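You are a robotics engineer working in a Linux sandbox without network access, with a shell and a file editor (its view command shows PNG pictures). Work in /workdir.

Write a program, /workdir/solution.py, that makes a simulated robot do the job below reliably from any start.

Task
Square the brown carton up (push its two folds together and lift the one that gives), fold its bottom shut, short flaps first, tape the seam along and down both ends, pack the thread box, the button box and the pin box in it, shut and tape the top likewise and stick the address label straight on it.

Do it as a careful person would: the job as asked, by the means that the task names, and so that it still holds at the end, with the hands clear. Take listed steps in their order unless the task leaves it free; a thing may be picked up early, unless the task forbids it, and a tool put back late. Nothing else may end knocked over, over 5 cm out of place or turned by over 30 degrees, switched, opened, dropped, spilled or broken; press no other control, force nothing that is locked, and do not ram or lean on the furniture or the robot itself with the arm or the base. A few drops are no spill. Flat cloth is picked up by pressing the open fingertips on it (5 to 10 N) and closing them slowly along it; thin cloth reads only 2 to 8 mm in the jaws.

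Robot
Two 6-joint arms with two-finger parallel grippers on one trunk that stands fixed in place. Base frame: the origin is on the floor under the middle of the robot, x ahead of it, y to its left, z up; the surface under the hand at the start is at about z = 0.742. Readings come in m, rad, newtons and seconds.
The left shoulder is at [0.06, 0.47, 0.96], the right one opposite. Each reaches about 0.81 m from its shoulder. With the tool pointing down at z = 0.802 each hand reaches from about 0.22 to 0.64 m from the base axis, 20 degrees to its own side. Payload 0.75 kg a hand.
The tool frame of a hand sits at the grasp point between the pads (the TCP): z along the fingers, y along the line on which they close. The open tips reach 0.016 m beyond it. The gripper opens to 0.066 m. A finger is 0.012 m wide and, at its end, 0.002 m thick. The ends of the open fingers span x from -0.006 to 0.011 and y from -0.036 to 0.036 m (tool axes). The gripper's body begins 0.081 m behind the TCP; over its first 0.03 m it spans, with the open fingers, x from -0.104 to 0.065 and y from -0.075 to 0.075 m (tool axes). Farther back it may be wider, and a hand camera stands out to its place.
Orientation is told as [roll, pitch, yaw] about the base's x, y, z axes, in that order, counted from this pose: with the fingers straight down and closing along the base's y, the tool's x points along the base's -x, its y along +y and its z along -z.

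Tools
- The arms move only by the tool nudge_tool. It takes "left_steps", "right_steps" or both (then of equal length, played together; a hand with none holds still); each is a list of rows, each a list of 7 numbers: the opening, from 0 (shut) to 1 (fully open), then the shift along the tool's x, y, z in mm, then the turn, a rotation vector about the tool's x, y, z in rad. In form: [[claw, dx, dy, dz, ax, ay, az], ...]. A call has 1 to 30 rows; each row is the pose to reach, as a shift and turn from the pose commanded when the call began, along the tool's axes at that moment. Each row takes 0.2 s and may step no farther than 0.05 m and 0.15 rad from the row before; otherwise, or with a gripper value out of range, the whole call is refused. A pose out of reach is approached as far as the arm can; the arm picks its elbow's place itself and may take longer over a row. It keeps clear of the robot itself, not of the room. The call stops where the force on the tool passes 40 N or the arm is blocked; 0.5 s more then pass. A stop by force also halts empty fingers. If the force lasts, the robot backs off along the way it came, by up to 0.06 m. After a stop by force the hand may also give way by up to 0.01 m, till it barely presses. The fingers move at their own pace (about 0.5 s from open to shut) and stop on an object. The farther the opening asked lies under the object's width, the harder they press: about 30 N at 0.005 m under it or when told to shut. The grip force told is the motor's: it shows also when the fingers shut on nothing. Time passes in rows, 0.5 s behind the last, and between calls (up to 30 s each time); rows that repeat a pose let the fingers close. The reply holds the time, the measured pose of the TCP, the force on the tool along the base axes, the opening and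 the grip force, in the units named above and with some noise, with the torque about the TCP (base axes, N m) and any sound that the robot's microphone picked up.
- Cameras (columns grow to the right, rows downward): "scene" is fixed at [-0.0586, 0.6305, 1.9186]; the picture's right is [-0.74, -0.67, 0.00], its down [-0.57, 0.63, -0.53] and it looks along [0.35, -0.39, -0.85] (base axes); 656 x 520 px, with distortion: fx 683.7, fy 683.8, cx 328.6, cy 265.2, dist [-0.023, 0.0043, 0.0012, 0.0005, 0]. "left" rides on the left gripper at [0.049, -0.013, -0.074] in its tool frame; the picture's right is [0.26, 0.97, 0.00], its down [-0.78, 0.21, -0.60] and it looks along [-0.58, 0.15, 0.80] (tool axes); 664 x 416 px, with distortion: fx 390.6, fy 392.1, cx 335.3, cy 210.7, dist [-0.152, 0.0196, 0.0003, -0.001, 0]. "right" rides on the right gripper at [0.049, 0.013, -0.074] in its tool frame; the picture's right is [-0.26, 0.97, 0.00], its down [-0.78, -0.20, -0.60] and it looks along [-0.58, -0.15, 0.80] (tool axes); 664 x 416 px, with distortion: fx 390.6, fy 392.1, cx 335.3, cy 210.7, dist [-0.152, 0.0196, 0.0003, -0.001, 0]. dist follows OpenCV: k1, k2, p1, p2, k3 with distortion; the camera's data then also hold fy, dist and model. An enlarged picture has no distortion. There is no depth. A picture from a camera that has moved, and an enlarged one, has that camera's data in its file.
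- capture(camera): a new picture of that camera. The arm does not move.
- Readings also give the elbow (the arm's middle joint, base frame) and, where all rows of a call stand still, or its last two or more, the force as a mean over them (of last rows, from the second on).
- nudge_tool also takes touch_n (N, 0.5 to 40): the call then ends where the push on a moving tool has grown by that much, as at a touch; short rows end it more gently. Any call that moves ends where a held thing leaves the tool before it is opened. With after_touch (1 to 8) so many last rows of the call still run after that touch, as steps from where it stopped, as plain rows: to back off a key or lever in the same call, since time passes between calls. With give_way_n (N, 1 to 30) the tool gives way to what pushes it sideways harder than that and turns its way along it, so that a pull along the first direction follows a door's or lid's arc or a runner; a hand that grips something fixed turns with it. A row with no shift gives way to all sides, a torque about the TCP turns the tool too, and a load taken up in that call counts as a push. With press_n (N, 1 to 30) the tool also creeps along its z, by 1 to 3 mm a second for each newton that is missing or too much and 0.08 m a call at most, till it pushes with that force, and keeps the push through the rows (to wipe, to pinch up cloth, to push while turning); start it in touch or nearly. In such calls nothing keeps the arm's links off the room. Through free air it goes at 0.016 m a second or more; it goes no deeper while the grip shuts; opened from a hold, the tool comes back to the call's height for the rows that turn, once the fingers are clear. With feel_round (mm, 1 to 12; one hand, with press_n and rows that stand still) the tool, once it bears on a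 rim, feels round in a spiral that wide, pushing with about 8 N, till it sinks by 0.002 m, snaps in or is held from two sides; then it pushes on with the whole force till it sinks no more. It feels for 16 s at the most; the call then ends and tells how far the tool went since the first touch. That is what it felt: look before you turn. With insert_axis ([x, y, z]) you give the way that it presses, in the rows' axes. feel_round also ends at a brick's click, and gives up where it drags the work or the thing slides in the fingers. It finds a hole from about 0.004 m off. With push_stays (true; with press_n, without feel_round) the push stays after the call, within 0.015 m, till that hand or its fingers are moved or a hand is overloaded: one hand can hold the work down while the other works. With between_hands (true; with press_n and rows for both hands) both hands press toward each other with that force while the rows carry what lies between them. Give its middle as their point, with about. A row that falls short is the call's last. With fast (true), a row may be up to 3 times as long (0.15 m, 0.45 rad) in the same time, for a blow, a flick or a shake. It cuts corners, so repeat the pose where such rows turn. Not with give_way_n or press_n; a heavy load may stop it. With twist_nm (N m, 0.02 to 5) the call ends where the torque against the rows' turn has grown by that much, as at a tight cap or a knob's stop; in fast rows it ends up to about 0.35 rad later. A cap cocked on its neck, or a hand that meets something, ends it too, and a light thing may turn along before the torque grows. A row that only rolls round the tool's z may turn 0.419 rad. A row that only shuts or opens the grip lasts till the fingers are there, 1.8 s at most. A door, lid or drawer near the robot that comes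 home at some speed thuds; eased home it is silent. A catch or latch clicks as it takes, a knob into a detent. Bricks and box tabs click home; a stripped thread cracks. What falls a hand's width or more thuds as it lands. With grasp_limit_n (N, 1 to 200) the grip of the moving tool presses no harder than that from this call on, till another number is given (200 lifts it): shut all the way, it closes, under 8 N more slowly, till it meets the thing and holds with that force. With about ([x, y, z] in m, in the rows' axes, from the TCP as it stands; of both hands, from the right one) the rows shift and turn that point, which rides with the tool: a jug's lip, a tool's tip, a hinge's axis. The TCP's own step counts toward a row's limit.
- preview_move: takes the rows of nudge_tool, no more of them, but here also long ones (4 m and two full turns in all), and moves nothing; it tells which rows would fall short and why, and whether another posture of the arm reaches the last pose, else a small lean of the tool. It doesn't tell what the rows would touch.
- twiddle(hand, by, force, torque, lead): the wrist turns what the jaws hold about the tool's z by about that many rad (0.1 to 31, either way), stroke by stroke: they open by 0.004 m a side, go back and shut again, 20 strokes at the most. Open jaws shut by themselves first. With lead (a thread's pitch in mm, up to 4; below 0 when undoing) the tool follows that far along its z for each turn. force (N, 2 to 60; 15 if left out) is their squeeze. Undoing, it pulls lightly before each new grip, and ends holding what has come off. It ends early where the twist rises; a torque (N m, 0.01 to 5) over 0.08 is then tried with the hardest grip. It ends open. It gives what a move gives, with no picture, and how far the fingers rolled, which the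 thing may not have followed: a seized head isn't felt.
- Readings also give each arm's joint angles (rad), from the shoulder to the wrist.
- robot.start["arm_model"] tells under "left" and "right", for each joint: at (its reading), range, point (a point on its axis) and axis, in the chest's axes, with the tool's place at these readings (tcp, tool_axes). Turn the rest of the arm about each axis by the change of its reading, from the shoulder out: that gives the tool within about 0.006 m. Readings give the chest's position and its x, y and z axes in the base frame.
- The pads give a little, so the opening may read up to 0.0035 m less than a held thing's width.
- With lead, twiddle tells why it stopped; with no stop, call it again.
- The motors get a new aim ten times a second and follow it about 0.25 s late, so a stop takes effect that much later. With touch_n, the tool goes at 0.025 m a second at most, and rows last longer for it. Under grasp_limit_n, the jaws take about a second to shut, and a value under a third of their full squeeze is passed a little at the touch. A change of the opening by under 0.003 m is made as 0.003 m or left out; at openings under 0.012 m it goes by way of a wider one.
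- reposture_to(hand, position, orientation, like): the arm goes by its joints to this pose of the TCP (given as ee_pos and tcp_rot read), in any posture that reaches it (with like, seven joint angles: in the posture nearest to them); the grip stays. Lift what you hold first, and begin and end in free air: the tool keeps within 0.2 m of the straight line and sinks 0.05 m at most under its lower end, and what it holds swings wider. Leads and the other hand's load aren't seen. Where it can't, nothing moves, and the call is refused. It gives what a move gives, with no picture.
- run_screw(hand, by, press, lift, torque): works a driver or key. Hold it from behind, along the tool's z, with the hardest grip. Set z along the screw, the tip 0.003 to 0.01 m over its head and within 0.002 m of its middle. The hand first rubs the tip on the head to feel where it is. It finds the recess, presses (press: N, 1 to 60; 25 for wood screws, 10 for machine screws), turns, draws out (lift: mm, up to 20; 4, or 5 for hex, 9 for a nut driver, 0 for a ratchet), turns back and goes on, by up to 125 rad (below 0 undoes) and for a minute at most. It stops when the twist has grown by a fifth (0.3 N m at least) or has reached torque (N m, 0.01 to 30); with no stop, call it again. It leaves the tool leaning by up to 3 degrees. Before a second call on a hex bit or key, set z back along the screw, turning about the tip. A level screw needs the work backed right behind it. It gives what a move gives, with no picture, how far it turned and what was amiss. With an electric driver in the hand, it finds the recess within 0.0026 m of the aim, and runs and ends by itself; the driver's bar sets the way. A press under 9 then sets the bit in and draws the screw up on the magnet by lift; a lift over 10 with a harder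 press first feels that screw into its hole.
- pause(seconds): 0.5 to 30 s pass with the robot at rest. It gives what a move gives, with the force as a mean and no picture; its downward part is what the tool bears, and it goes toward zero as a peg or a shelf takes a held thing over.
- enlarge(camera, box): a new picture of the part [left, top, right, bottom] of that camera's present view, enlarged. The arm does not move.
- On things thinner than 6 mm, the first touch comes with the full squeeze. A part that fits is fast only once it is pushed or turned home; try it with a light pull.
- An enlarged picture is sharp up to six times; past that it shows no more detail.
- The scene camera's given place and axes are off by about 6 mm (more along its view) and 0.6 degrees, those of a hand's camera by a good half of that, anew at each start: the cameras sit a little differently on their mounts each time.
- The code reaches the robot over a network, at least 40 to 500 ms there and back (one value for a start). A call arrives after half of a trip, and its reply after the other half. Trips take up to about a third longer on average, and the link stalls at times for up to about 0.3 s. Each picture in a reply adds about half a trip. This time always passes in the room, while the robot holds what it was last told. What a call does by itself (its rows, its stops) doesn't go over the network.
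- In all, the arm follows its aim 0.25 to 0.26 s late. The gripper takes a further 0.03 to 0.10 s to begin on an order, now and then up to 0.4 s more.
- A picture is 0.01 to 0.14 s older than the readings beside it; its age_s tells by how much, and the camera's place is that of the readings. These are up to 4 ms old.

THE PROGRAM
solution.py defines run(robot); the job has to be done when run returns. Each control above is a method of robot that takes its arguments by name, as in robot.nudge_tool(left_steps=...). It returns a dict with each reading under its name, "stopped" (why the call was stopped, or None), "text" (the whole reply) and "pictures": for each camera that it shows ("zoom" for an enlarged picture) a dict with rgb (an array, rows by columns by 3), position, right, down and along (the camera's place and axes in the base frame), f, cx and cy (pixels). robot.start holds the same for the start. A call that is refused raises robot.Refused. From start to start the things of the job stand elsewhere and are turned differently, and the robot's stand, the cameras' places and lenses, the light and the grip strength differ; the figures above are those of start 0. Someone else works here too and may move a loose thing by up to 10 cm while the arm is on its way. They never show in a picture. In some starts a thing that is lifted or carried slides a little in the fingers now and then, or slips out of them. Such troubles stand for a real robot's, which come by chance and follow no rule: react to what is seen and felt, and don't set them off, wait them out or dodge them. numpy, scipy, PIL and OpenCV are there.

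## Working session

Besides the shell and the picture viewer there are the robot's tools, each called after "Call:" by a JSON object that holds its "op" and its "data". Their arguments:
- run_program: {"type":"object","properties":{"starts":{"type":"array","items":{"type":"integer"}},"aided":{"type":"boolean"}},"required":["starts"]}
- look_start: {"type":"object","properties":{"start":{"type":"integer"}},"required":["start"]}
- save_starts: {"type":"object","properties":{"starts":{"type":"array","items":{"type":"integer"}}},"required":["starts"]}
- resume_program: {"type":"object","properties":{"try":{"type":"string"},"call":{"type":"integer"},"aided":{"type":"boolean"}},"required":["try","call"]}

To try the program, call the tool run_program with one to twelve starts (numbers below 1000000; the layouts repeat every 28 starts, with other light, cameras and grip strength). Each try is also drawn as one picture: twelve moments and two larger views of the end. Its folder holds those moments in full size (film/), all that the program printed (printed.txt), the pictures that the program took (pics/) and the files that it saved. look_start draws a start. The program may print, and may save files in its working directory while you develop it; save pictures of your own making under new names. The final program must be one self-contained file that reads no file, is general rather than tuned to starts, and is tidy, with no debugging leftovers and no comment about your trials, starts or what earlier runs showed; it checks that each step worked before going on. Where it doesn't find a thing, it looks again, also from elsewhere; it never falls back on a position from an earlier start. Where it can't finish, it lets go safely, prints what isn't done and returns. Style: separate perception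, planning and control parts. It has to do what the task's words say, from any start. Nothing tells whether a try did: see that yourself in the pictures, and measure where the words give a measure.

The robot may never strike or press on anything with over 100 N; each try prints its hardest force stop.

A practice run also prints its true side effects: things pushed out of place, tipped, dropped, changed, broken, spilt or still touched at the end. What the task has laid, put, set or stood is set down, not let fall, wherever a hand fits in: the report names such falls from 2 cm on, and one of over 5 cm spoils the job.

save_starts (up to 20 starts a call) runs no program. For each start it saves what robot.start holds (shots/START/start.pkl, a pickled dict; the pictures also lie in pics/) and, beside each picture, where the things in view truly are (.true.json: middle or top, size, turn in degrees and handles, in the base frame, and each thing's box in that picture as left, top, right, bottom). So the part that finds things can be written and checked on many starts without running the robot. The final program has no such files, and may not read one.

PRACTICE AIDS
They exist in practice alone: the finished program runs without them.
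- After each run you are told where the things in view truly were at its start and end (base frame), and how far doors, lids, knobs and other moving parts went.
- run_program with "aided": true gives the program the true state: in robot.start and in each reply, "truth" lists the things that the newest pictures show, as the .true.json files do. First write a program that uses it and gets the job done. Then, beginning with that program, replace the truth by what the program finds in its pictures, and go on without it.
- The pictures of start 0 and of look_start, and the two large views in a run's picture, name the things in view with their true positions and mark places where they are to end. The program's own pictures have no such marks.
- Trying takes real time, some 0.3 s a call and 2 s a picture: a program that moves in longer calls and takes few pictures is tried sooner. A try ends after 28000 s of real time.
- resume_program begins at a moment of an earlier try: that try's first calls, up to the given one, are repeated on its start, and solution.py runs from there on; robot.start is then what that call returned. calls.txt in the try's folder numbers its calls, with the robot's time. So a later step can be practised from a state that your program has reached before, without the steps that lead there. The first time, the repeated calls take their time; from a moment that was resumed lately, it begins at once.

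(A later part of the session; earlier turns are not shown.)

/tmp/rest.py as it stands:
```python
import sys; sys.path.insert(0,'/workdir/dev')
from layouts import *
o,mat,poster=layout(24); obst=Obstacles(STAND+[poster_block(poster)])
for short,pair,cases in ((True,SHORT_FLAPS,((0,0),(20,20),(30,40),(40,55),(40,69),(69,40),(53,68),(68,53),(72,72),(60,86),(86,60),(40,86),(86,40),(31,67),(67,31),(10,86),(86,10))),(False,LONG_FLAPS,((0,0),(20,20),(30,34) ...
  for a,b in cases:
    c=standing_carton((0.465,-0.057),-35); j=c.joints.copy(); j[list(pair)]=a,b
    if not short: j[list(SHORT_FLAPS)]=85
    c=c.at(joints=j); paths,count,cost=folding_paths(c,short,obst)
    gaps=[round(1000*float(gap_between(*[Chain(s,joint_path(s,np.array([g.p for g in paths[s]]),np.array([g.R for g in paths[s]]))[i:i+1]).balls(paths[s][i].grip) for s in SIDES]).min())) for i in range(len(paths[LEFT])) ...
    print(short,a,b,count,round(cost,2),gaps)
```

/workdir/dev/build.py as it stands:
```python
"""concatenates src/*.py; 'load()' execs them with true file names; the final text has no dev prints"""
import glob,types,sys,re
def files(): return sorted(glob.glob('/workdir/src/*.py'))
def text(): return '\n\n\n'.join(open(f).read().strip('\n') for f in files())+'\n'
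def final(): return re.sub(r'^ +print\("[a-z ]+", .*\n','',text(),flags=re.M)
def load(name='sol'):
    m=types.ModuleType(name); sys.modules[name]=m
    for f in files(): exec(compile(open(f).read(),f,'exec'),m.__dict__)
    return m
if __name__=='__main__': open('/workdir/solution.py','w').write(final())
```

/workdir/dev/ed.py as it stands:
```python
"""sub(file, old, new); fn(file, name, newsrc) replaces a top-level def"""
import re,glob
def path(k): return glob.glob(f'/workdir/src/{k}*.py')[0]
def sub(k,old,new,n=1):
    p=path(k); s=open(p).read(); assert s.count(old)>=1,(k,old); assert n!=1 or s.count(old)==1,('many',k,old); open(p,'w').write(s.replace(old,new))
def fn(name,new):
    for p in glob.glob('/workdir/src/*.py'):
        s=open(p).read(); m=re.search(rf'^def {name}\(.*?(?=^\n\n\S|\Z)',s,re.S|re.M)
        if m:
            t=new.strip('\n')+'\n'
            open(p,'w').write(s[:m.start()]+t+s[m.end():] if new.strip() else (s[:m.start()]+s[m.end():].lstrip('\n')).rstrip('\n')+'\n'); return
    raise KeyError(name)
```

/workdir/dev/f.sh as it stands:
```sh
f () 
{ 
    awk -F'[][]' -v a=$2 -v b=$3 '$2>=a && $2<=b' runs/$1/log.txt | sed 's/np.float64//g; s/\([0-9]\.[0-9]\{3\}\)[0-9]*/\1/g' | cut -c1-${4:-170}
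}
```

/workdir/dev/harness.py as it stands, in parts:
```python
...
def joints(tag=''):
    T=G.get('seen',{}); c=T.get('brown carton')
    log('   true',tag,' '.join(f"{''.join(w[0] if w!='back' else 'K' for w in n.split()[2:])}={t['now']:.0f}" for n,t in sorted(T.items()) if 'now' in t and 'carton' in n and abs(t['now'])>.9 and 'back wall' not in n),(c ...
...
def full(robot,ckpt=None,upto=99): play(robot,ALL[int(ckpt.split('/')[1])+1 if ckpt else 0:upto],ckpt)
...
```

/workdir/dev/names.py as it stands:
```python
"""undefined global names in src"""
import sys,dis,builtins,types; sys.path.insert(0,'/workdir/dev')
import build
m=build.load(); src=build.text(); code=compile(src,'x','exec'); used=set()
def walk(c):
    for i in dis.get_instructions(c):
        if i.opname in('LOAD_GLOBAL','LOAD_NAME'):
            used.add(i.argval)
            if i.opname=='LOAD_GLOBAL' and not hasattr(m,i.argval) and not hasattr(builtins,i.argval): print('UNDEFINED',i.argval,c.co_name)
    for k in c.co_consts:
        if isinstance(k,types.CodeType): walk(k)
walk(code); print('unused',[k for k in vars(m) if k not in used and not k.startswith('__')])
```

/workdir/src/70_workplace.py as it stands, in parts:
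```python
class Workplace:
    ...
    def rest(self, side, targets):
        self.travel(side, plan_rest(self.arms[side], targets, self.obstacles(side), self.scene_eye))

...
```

```bash
cd /workdir && python3 - <<'E'
import sys; sys.path.insert(0,'dev')
from ed import *
fn('from_rest','''
def from_rest(stages, rest):
    """The stages of a fold for a flap that already stands at the angle rest.

    High above the flap the hand stays back all the same, to keep clear of the other one.
    """
    rest -= np.clip(rest, -6, 3)
    angles = [angle + rest if angle < 0 else max(angle, rest) for angle, *_ in stages]
    return [(min(angle, 20 if radius > 0.07 else 180), radius, *more)
            for angle, (_, radius, *more) in zip(angles, stages)]
''')
E
python3 /tmp/rest.py; . dev/f.sh; f 111_start136 207 236 200; ls runs/111_start136 | head -30
```

```text
True 0 0 10 0.02 [141, 137, 110, 76, 39, 31, 48, 37, 35, 53, 35, 38, 72, 68, 76]
True 20 20 10 0.02 [94, 108, 81, 76, 39, 31, 48, 37, 35, 53, 35, 38, 72, 68, 76]
True 30 40 10 0.02 [59, 81, 56, 56, 39, 31, 48, 37, 35, 53, 35, 38, 72, 68, 76]
True 40 55 10 0.02 [52, 59, 38, 38, 35, 31, 48, 37, 35, 53, 35, 38, 72, 62, 76]
True 40 69 10 0.02 [52, 49, 32, 32, 28, 31, 48, 37, 35, 53, 35, 38, 72, 55, 76]
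True 69 40 10 0.02 [52, 50, 31, 31, 27, 31, 48, 37, 35, 53, 35, 38, 72, 59, 76]
True 53 68 10 0.02 [52, 40, 24, 24, 26, 31, 48, 37, 35, 53, 35, 38, 72, 52, 76]
True 68 53 10 0.02 [52, 40, 23, 23, 25, 31, 48, 37, 35, 53, 35, 38, 72, 55, 76]
True 72 72 10 0.02 [52, 25, 13, 13, 15, 31, 48, 37, 35, 53, 35, 38, 72, 42, 76]
True 60 86 10 0.02 [52, 26, 17, 17, 18, 28, 48, 37, 35, 53, 35, 38, 72, 45, 76]
True 86 60 10 0.02 [52, 25, 14, 14, 16, 31, 48, 37, 35, 53, 35, 38, 72, 49, 76]
True 40 86 10 0.02 [52, 41, 30, 30, 26, 28, 48, 37, 35, 53, 35, 38, 72, 54, 76]
True 86 40 10 0.02 [52, 40, 25, 25, 21, 31, 48, 37, 35, 53, 35, 38, 72, 60, 76]
True 31 67 7 0.02 [72, 84, 67, 67, 56, 45, 50, 73, 82]
True 67 31 7 0.03 [63, 76, 57, 57, 45, 42, 44, 74, 73]
True 10 86 7 0.02 [99, 100, 84, 73, 56, 45, 50, 73, 82]
True 86 10 7 0.03 [95, 96, 76, 65, 45, 42, 44, 74, 73]
False 0 0 7 0.01 [109, 103, 75, 33, 27, 24, 39, 40, 67, 105]
False 20 20 7 0.01 [54, 73, 46, 33, 27, 24, 39, 40, 67, 86]
False 30 34 7 0.01 [18, 52, 27, 27, 27, 24, 39, 40, 67, 78]
False 34 52 7 0.0 [46, 57, 39, 39, 41, 39, 48, 70, 90]
False 52 34 7 0.0 [49, 52, 37, 37, 37, 37, 45, 63, 86]
False 10 52 7 0.0 [84, 78, 59, 44, 41, 39, 48, 70, 103]
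False 52 10 7 0.0 [86, 72, 54, 40, 37, 37, 45, 63, 98]
[207] track [ 0.475 -0.05   0.861] -27 [84. -1. -0.  0. -0.] 0.77
[207]    true (array([ 0.476, -0.052,  0.861]), -27.0) lbf=-1 lw=84 rw=84 ([0.437, -0.112, 0.861], -27.0, 90)
[207] closing place [ 0.475 -0.05   0.861] -27 [ 0.47  -0.055  0.861] -33 1.64 0.91
[207] fold 0.119
[212] track [ 0.476 -0.05   0.861] -27 [85. -2. -1.  0. -1.] 0.77
[212]    true (array([ 0.476, -0.052,  0.861]), -27.0) Ktf=2 lbf=-1 lw=84 rw=84 ([0.437, -0.112, 0.861], -27.0, 90)
[216] lag [2, 2]
[217] lag [5, 1]
[218] lag [5, 3]
[219] lag [8, 1]
[220] lag [6, 5]
[221] lag [29, 7]
[222] lag [42, 6]
[223] Trying again, as a hand was held up.
[230] spot [ 0.489 -0.044  0.861] -34 1.0 0.56
[235] track [ 0.488 -0.045  0.861] -35 [89. -1. 31.  0. 67.] 0.76
[235]    true (array([ 0.489, -0.047,  0.861]), -35.0) ftf=1 lbf=69 lw=89 rbf=33 rw=89 ([0.446, -0.105, 0.861], -35.0, 90)
[235] closing place [ 0.488 -0.045  0.861] -35 [ 0.47  -0.055  0.861] -33 1.42 0.91
0.pkl
1.pkl
2.pkl
3.pkl
calls.txt
film
film.png
log.txt
moves.pkl
pics
printed.txt
shots.pkl
solution.py
trouble.pkl
```

```bash
cd /workdir && cat > dev/sol_half.py <<'E'
import sys; sys.path.insert(0,'/workdir/dev')
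from harness import *
_fold=sol.fold_flaps; N=[0]
def fold_flaps(place,short):
    if short and N[0]==0:
        keep=sol.SHORT_FOLD,sol.SHORT_RETURN
        sol.SHORT_FOLD,sol.SHORT_RETURN=keep[0][:8],keep[1][2:]
        try: _fold(place,short)
        finally: sol.SHORT_FOLD,sol.SHORT_RETURN=keep
        N[0]+=place.things[CARTON].joints[list(SHORT_FLAPS)].max()>20
    else: _fold(place,short)
sol.fold_flaps=fold_flaps
def run(robot): full(robot,'111_start136/3',5)
E
cp dev/sol_half.py solution.py; sed -n 1,20p dev/harness.py | cut -c1-200
```

```text
"""dev wrapper: logs, stores every shot with truth, checkpoints. solution.py: from harness import *; def run(robot): play(robot,[steps],ckpt)"""
import sys,os,io,pickle,time,traceback; sys.path.insert(0,'/workdir/dev')
import build; sol=build.load()
from sol import *
from scipy.optimize import least_squares
np.set_printoptions(precision=4,suppress=True,linewidth=220)
LOG=None; G=dict(n=0,truth={},t0=time.time(),place=None)
def log(*a):
    global LOG
    LOG=LOG or open('log.txt','a',buffering=1); print(f"[{G['n']}]",*a,file=LOG)
sol.print=log
def shapes():
    d={k:v for k,v in vars(sol).items() if isinstance(v,Shape)}; d.update(BOX_SHAPES); return d
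def dump(o,f):
    ids={id(v):k for k,v in shapes().items()}
    class P(pickle.Pickler):
        def persistent_id(s,x): return 'robot' if isinstance(x,Proxy) else ids.get(id(x)) if isinstance(x,Shape) else None
    P(f).dump(o)
def undump(f,robot=None):
    class U(pickle.Unpickler):
```

Call:
{"op": "resume_program", "data": {"try": "111_start136", "call": 186, "aided": true}}

```text
start 136: the program ran to its end; ended at 648 s after 88 calls; force stops 0; side effects: none; picture: runs/112_start136/film.png
truly, at the start (base frame, m): brown carton middle [0.467, 0.08, 0.744], turned -95.0 degrees; thread box middle [0.459, 0.338, 0.757], turned -37.0 degrees; brown carton inside top [0.425, 0.083, 0.815], turned -95.0 degrees; button box middle [0.512, 0.441, 0.756], turned -15.0 degrees; pin box middle [0.678, 0.293, 0.753], turned 172.0 degrees; address label middle [0.414, -0.247, 0.815], turned -86.0 degrees; brown carton back bottom flap middle [0.372, -0.053, 0.753], turned to 0.0 degrees (shut 90.0, open 0.0); brown carton right bottom flap middle [0.374, -0.083, 0.746], turned to -0.0 degrees (shut 90.0, open 0.0); brown carton front bottom flap middle [0.383, 0.087, 0.744], turned to 0.0 degrees (shut 90.0, open 0.0); brown carton left bottom flap middle [0.39, 0.116, 0.75], turned to 0.0 degrees (shut 90.0, open 0.0); brown carton back wall middle [0.456, -0.06, 0.753], turned to 178.0 degrees (shut 90.0, open 0.0); brown carton left wall middle [0.469, 0.11, 0.75], turned to 2.0 degrees (shut 90.0, open 0.0); brown carton back top flap middle [0.539, -0.066, 0.753], turned to 0.0 degrees (shut 90.0, open 0.0); label feeder middle [0.447, -0.245, 0.777], turned -86.0 degrees; brown carton right top flap middle [0.533, -0.096, 0.746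], turned to -0.0 degrees (shut 90.0, open 0.0); brown carton front top flap middle [0.551, 0.073, 0.744], turned to 0.0 degrees (shut 90.0, open 0.0)
truly, at the end (base frame, m): brown carton middle [0.439, -0.12, 0.861], turned -25.0 degrees; thread box middle [0.547, 0.531, 0.757], turned -7.0 degrees; brown carton inside top [0.47, -0.055, 0.903], turned -25.0 degrees; button box middle [0.546, 0.429, 0.756], turned -14.0 degrees; pin box middle [0.678, 0.293, 0.753], turned 172.0 degrees; address label middle [0.414, -0.247, 0.815], turned -86.0 degrees; brown carton front bottom flap middle [0.451, -0.094, 0.931], turned to 53.2 degrees (shut 90.0, open 0.0); brown carton back bottom flap middle [0.49, -0.016, 0.931], turned to 53.0 degrees (shut 90.0, open 0.0); brown carton left bottom flap middle [0.41, -0.027, 0.907], turned to 87.6 degrees (shut 90.0, open 0.0); brown carton left wall middle [0.378, -0.012, 0.861], turned to 89.2 degrees (shut 90.0, open 0.0); brown carton right bottom flap middle [0.53, -0.083, 0.903], turned to 93.3 degrees (shut 90.0, open 0.0); brown carton back wall middle [0.502, 0.009, 0.861], turned to 90.8 degrees (shut 90.0, open 0.0); brown carton right wall middle [0.562, -0.099, 0.861], turned to 89.2 degrees (shut 90.0, open 0.0); brown carton front top flap middle [0.439, -0.119, 0.777], turned to 1.8 degrees (shut 90.0, open 0.0); brown carton left top flap middle [0.378, -0.012, 0.781], turned to 0.0 degrees (shut 90.0, open 0.0); label feeder middle [0.447, -0.245, 0.777], turned -86.0 degrees
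truly, parts that move: brown carton back bottom flap turns from 90 (shut) to 0 (open) degrees: 0 at the start, 0 to 90.3 on the way, 53 at the end; brown carton right bottom flap turns from 90 (shut) to 0 (open) degrees: -0 at the start, -0 to 153.9 on the way, 93.3 at the end; brown carton front bottom flap turns from 90 (shut) to 0 (open) degrees: 0 at the start, 0 to 90.3 on the way, 53.2 at the end; brown carton left bottom flap turns from 90 (shut) to 0 (open) degrees: 0 at the start, -3.6 to 144.6 on the way, 87.6 at the end; brown carton back wall turns from 90 (shut) to 0 (open) degrees: 178 at the start, 45 to 178 on the way, 90.8 at the end; brown carton left wall turns from 90 (shut) to 0 (open) degrees: 2 at the start, 2 to 135 on the way, 89.2 at the end; brown carton back top flap turns from 90 (shut) to 0 (open) degrees: 0 at the start, -1.7 to 3.7 on the way, 0 at the end; brown carton right top flap turns from 90 (shut) to 0 (open) degrees: -0 at the start, -0 to -0 on the way, -0 at the end
```

```bash
cd /workdir; . dev/f.sh; f 112_start136 0 999 150 | grep -v "true\|closing"
```

```text
[193] track [ 0.461 -0.032  0.861] -34 [82. -1. -0.  1.  0.] 0.8
[208] track [ 0.473 -0.054  0.861] -27 [84. -0. -0.  0. -0.] 0.78
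[208] fold 0.081
[213] track [ 0.475 -0.054  0.861] -27 [85. -2. -1.  0. -1.] 0.75
[217] lag [1, 2]
[218] lag [2, 1]
[219] lag [5, 3]
[220] lag [3, 3]
[221] lag [5, 4]
[222] lag [13, 4]
[223] lag [10, 3]
[230] track [ 0.473 -0.054  0.861] -27 [88. -1. 75.  0. 65.] 0.8
[230] fold 0.147
[235] track [ 0.474 -0.053  0.861] -27 [89. -2. 75.  1. 70.] 0.8
[239] lag [4, 1]
[240] lag [4, 2]
[241] lag [7, 2]
[242] lag [8, 6]
[243] lag [6, 6]
[244] lag [6, 4]
[245] lag [2, 3]
[246] lag [4, 1]
[247] lag [12, 7]
[254] track [ 0.472 -0.051  0.861] -25 [89. -1. 92.  1. 86.] 0.8
[254] fold 0.010
[259] track [ 0.472 -0.052  0.861] -25 [89. -1. 90. -0. 86.] 0.75
[262] lag [1, 3]
[263] lag [2, 2]
[264] lag [4, 14]
[265] lag [3, 12]
[266] lag [6, 11]
[267] lag [5, 5]
[274] track [ 0.469 -0.054  0.861] -25 [89. 51. 92. 51. 86.] 0.81
[274] CKPT 4 t=647 real=503 cpu=12
```

```bash
cd /workdir && python3 dev/names.py; cp -r src bak/src_k; python3 dev/build.py; wc solution.py; awk 'length>100' solution.py | wc -l; grep -n "print(" solution.py; grep -n "open(\|pickle\|truth\|import " solution.py; cp solution.py bak/solution_113.py; time dev/D 220
```

```text
unused ['run']
  3479  18494 155590 solution.py
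0
1384:def footprint(thing, height=0.01):
1480:    cost += ramp(fixed.gap(*footprint(carton)), 0.025, 0) ** 2
1503:        if cost < least and min(fixed.gap(*footprint(glide(carton, trial, share)))
1541:    swept = [footprint(glide(carton, target, share)) for share in np.linspace(0, 1, 9)]
1586:    hurdles = obstacles.plus(step if Obstacles(step).gap(*footprint(box)) > 0 else [])
1589:        gap = min(hurdles.gap(*footprint(glide(box, trial, share))) for share in (0.3, 0.6, 1))
1610:                   obstacles.gap(*footprint(trial))) > room:
1761:                 if obstacles.gap(*footprint(gun.at(gun.p + pull * inward))) > 0.015), 0.0)
1793:    gap = min(obstacles.gap(*footprint(swung(gun, share * angle))) for share in (0.4, 0.7, 1))
1963:    points, radii = footprint(carton)
3306:            print(f"Trying again, as {trouble}.")
3450:            set_box_down(place, footprint(place.things[CARTON]))
3457:        print(f"A hand still holds something, as {trouble}.")
3477:            print(f"Stopped, as {trouble}. Not done: {left}.")
3479:    print("The carton is packed, taped and labelled.")
9:import itertools
10:from contextlib import suppress
11:from typing import NamedTuple
13:import cv2
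14:import numpy as np
15:from scipy.spatial.transform import Rotation
2781:def prise_open(place, rises):
2819:        place.stiffness = prise_open(place, rises)
2 331 calls 18s {'roll arms': -7}
4 324 calls 22s {'roll arms': -7}
8 341 calls 36s {'roll arms': -7}
24 357 calls 41s {'roll arms': -7}
15 330 calls 16s {'roll arms': -7}
19 337 calls 20s {'put_gun r poster': -5}
21 352 calls 31s {'roll arms': -7}
25 342 calls 28s {'roll arms': -7}
real	6m44.396s
user	11m54.759s
sys	0m36.001s
```

```bash
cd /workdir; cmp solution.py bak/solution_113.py
```

```text
(no output)
```

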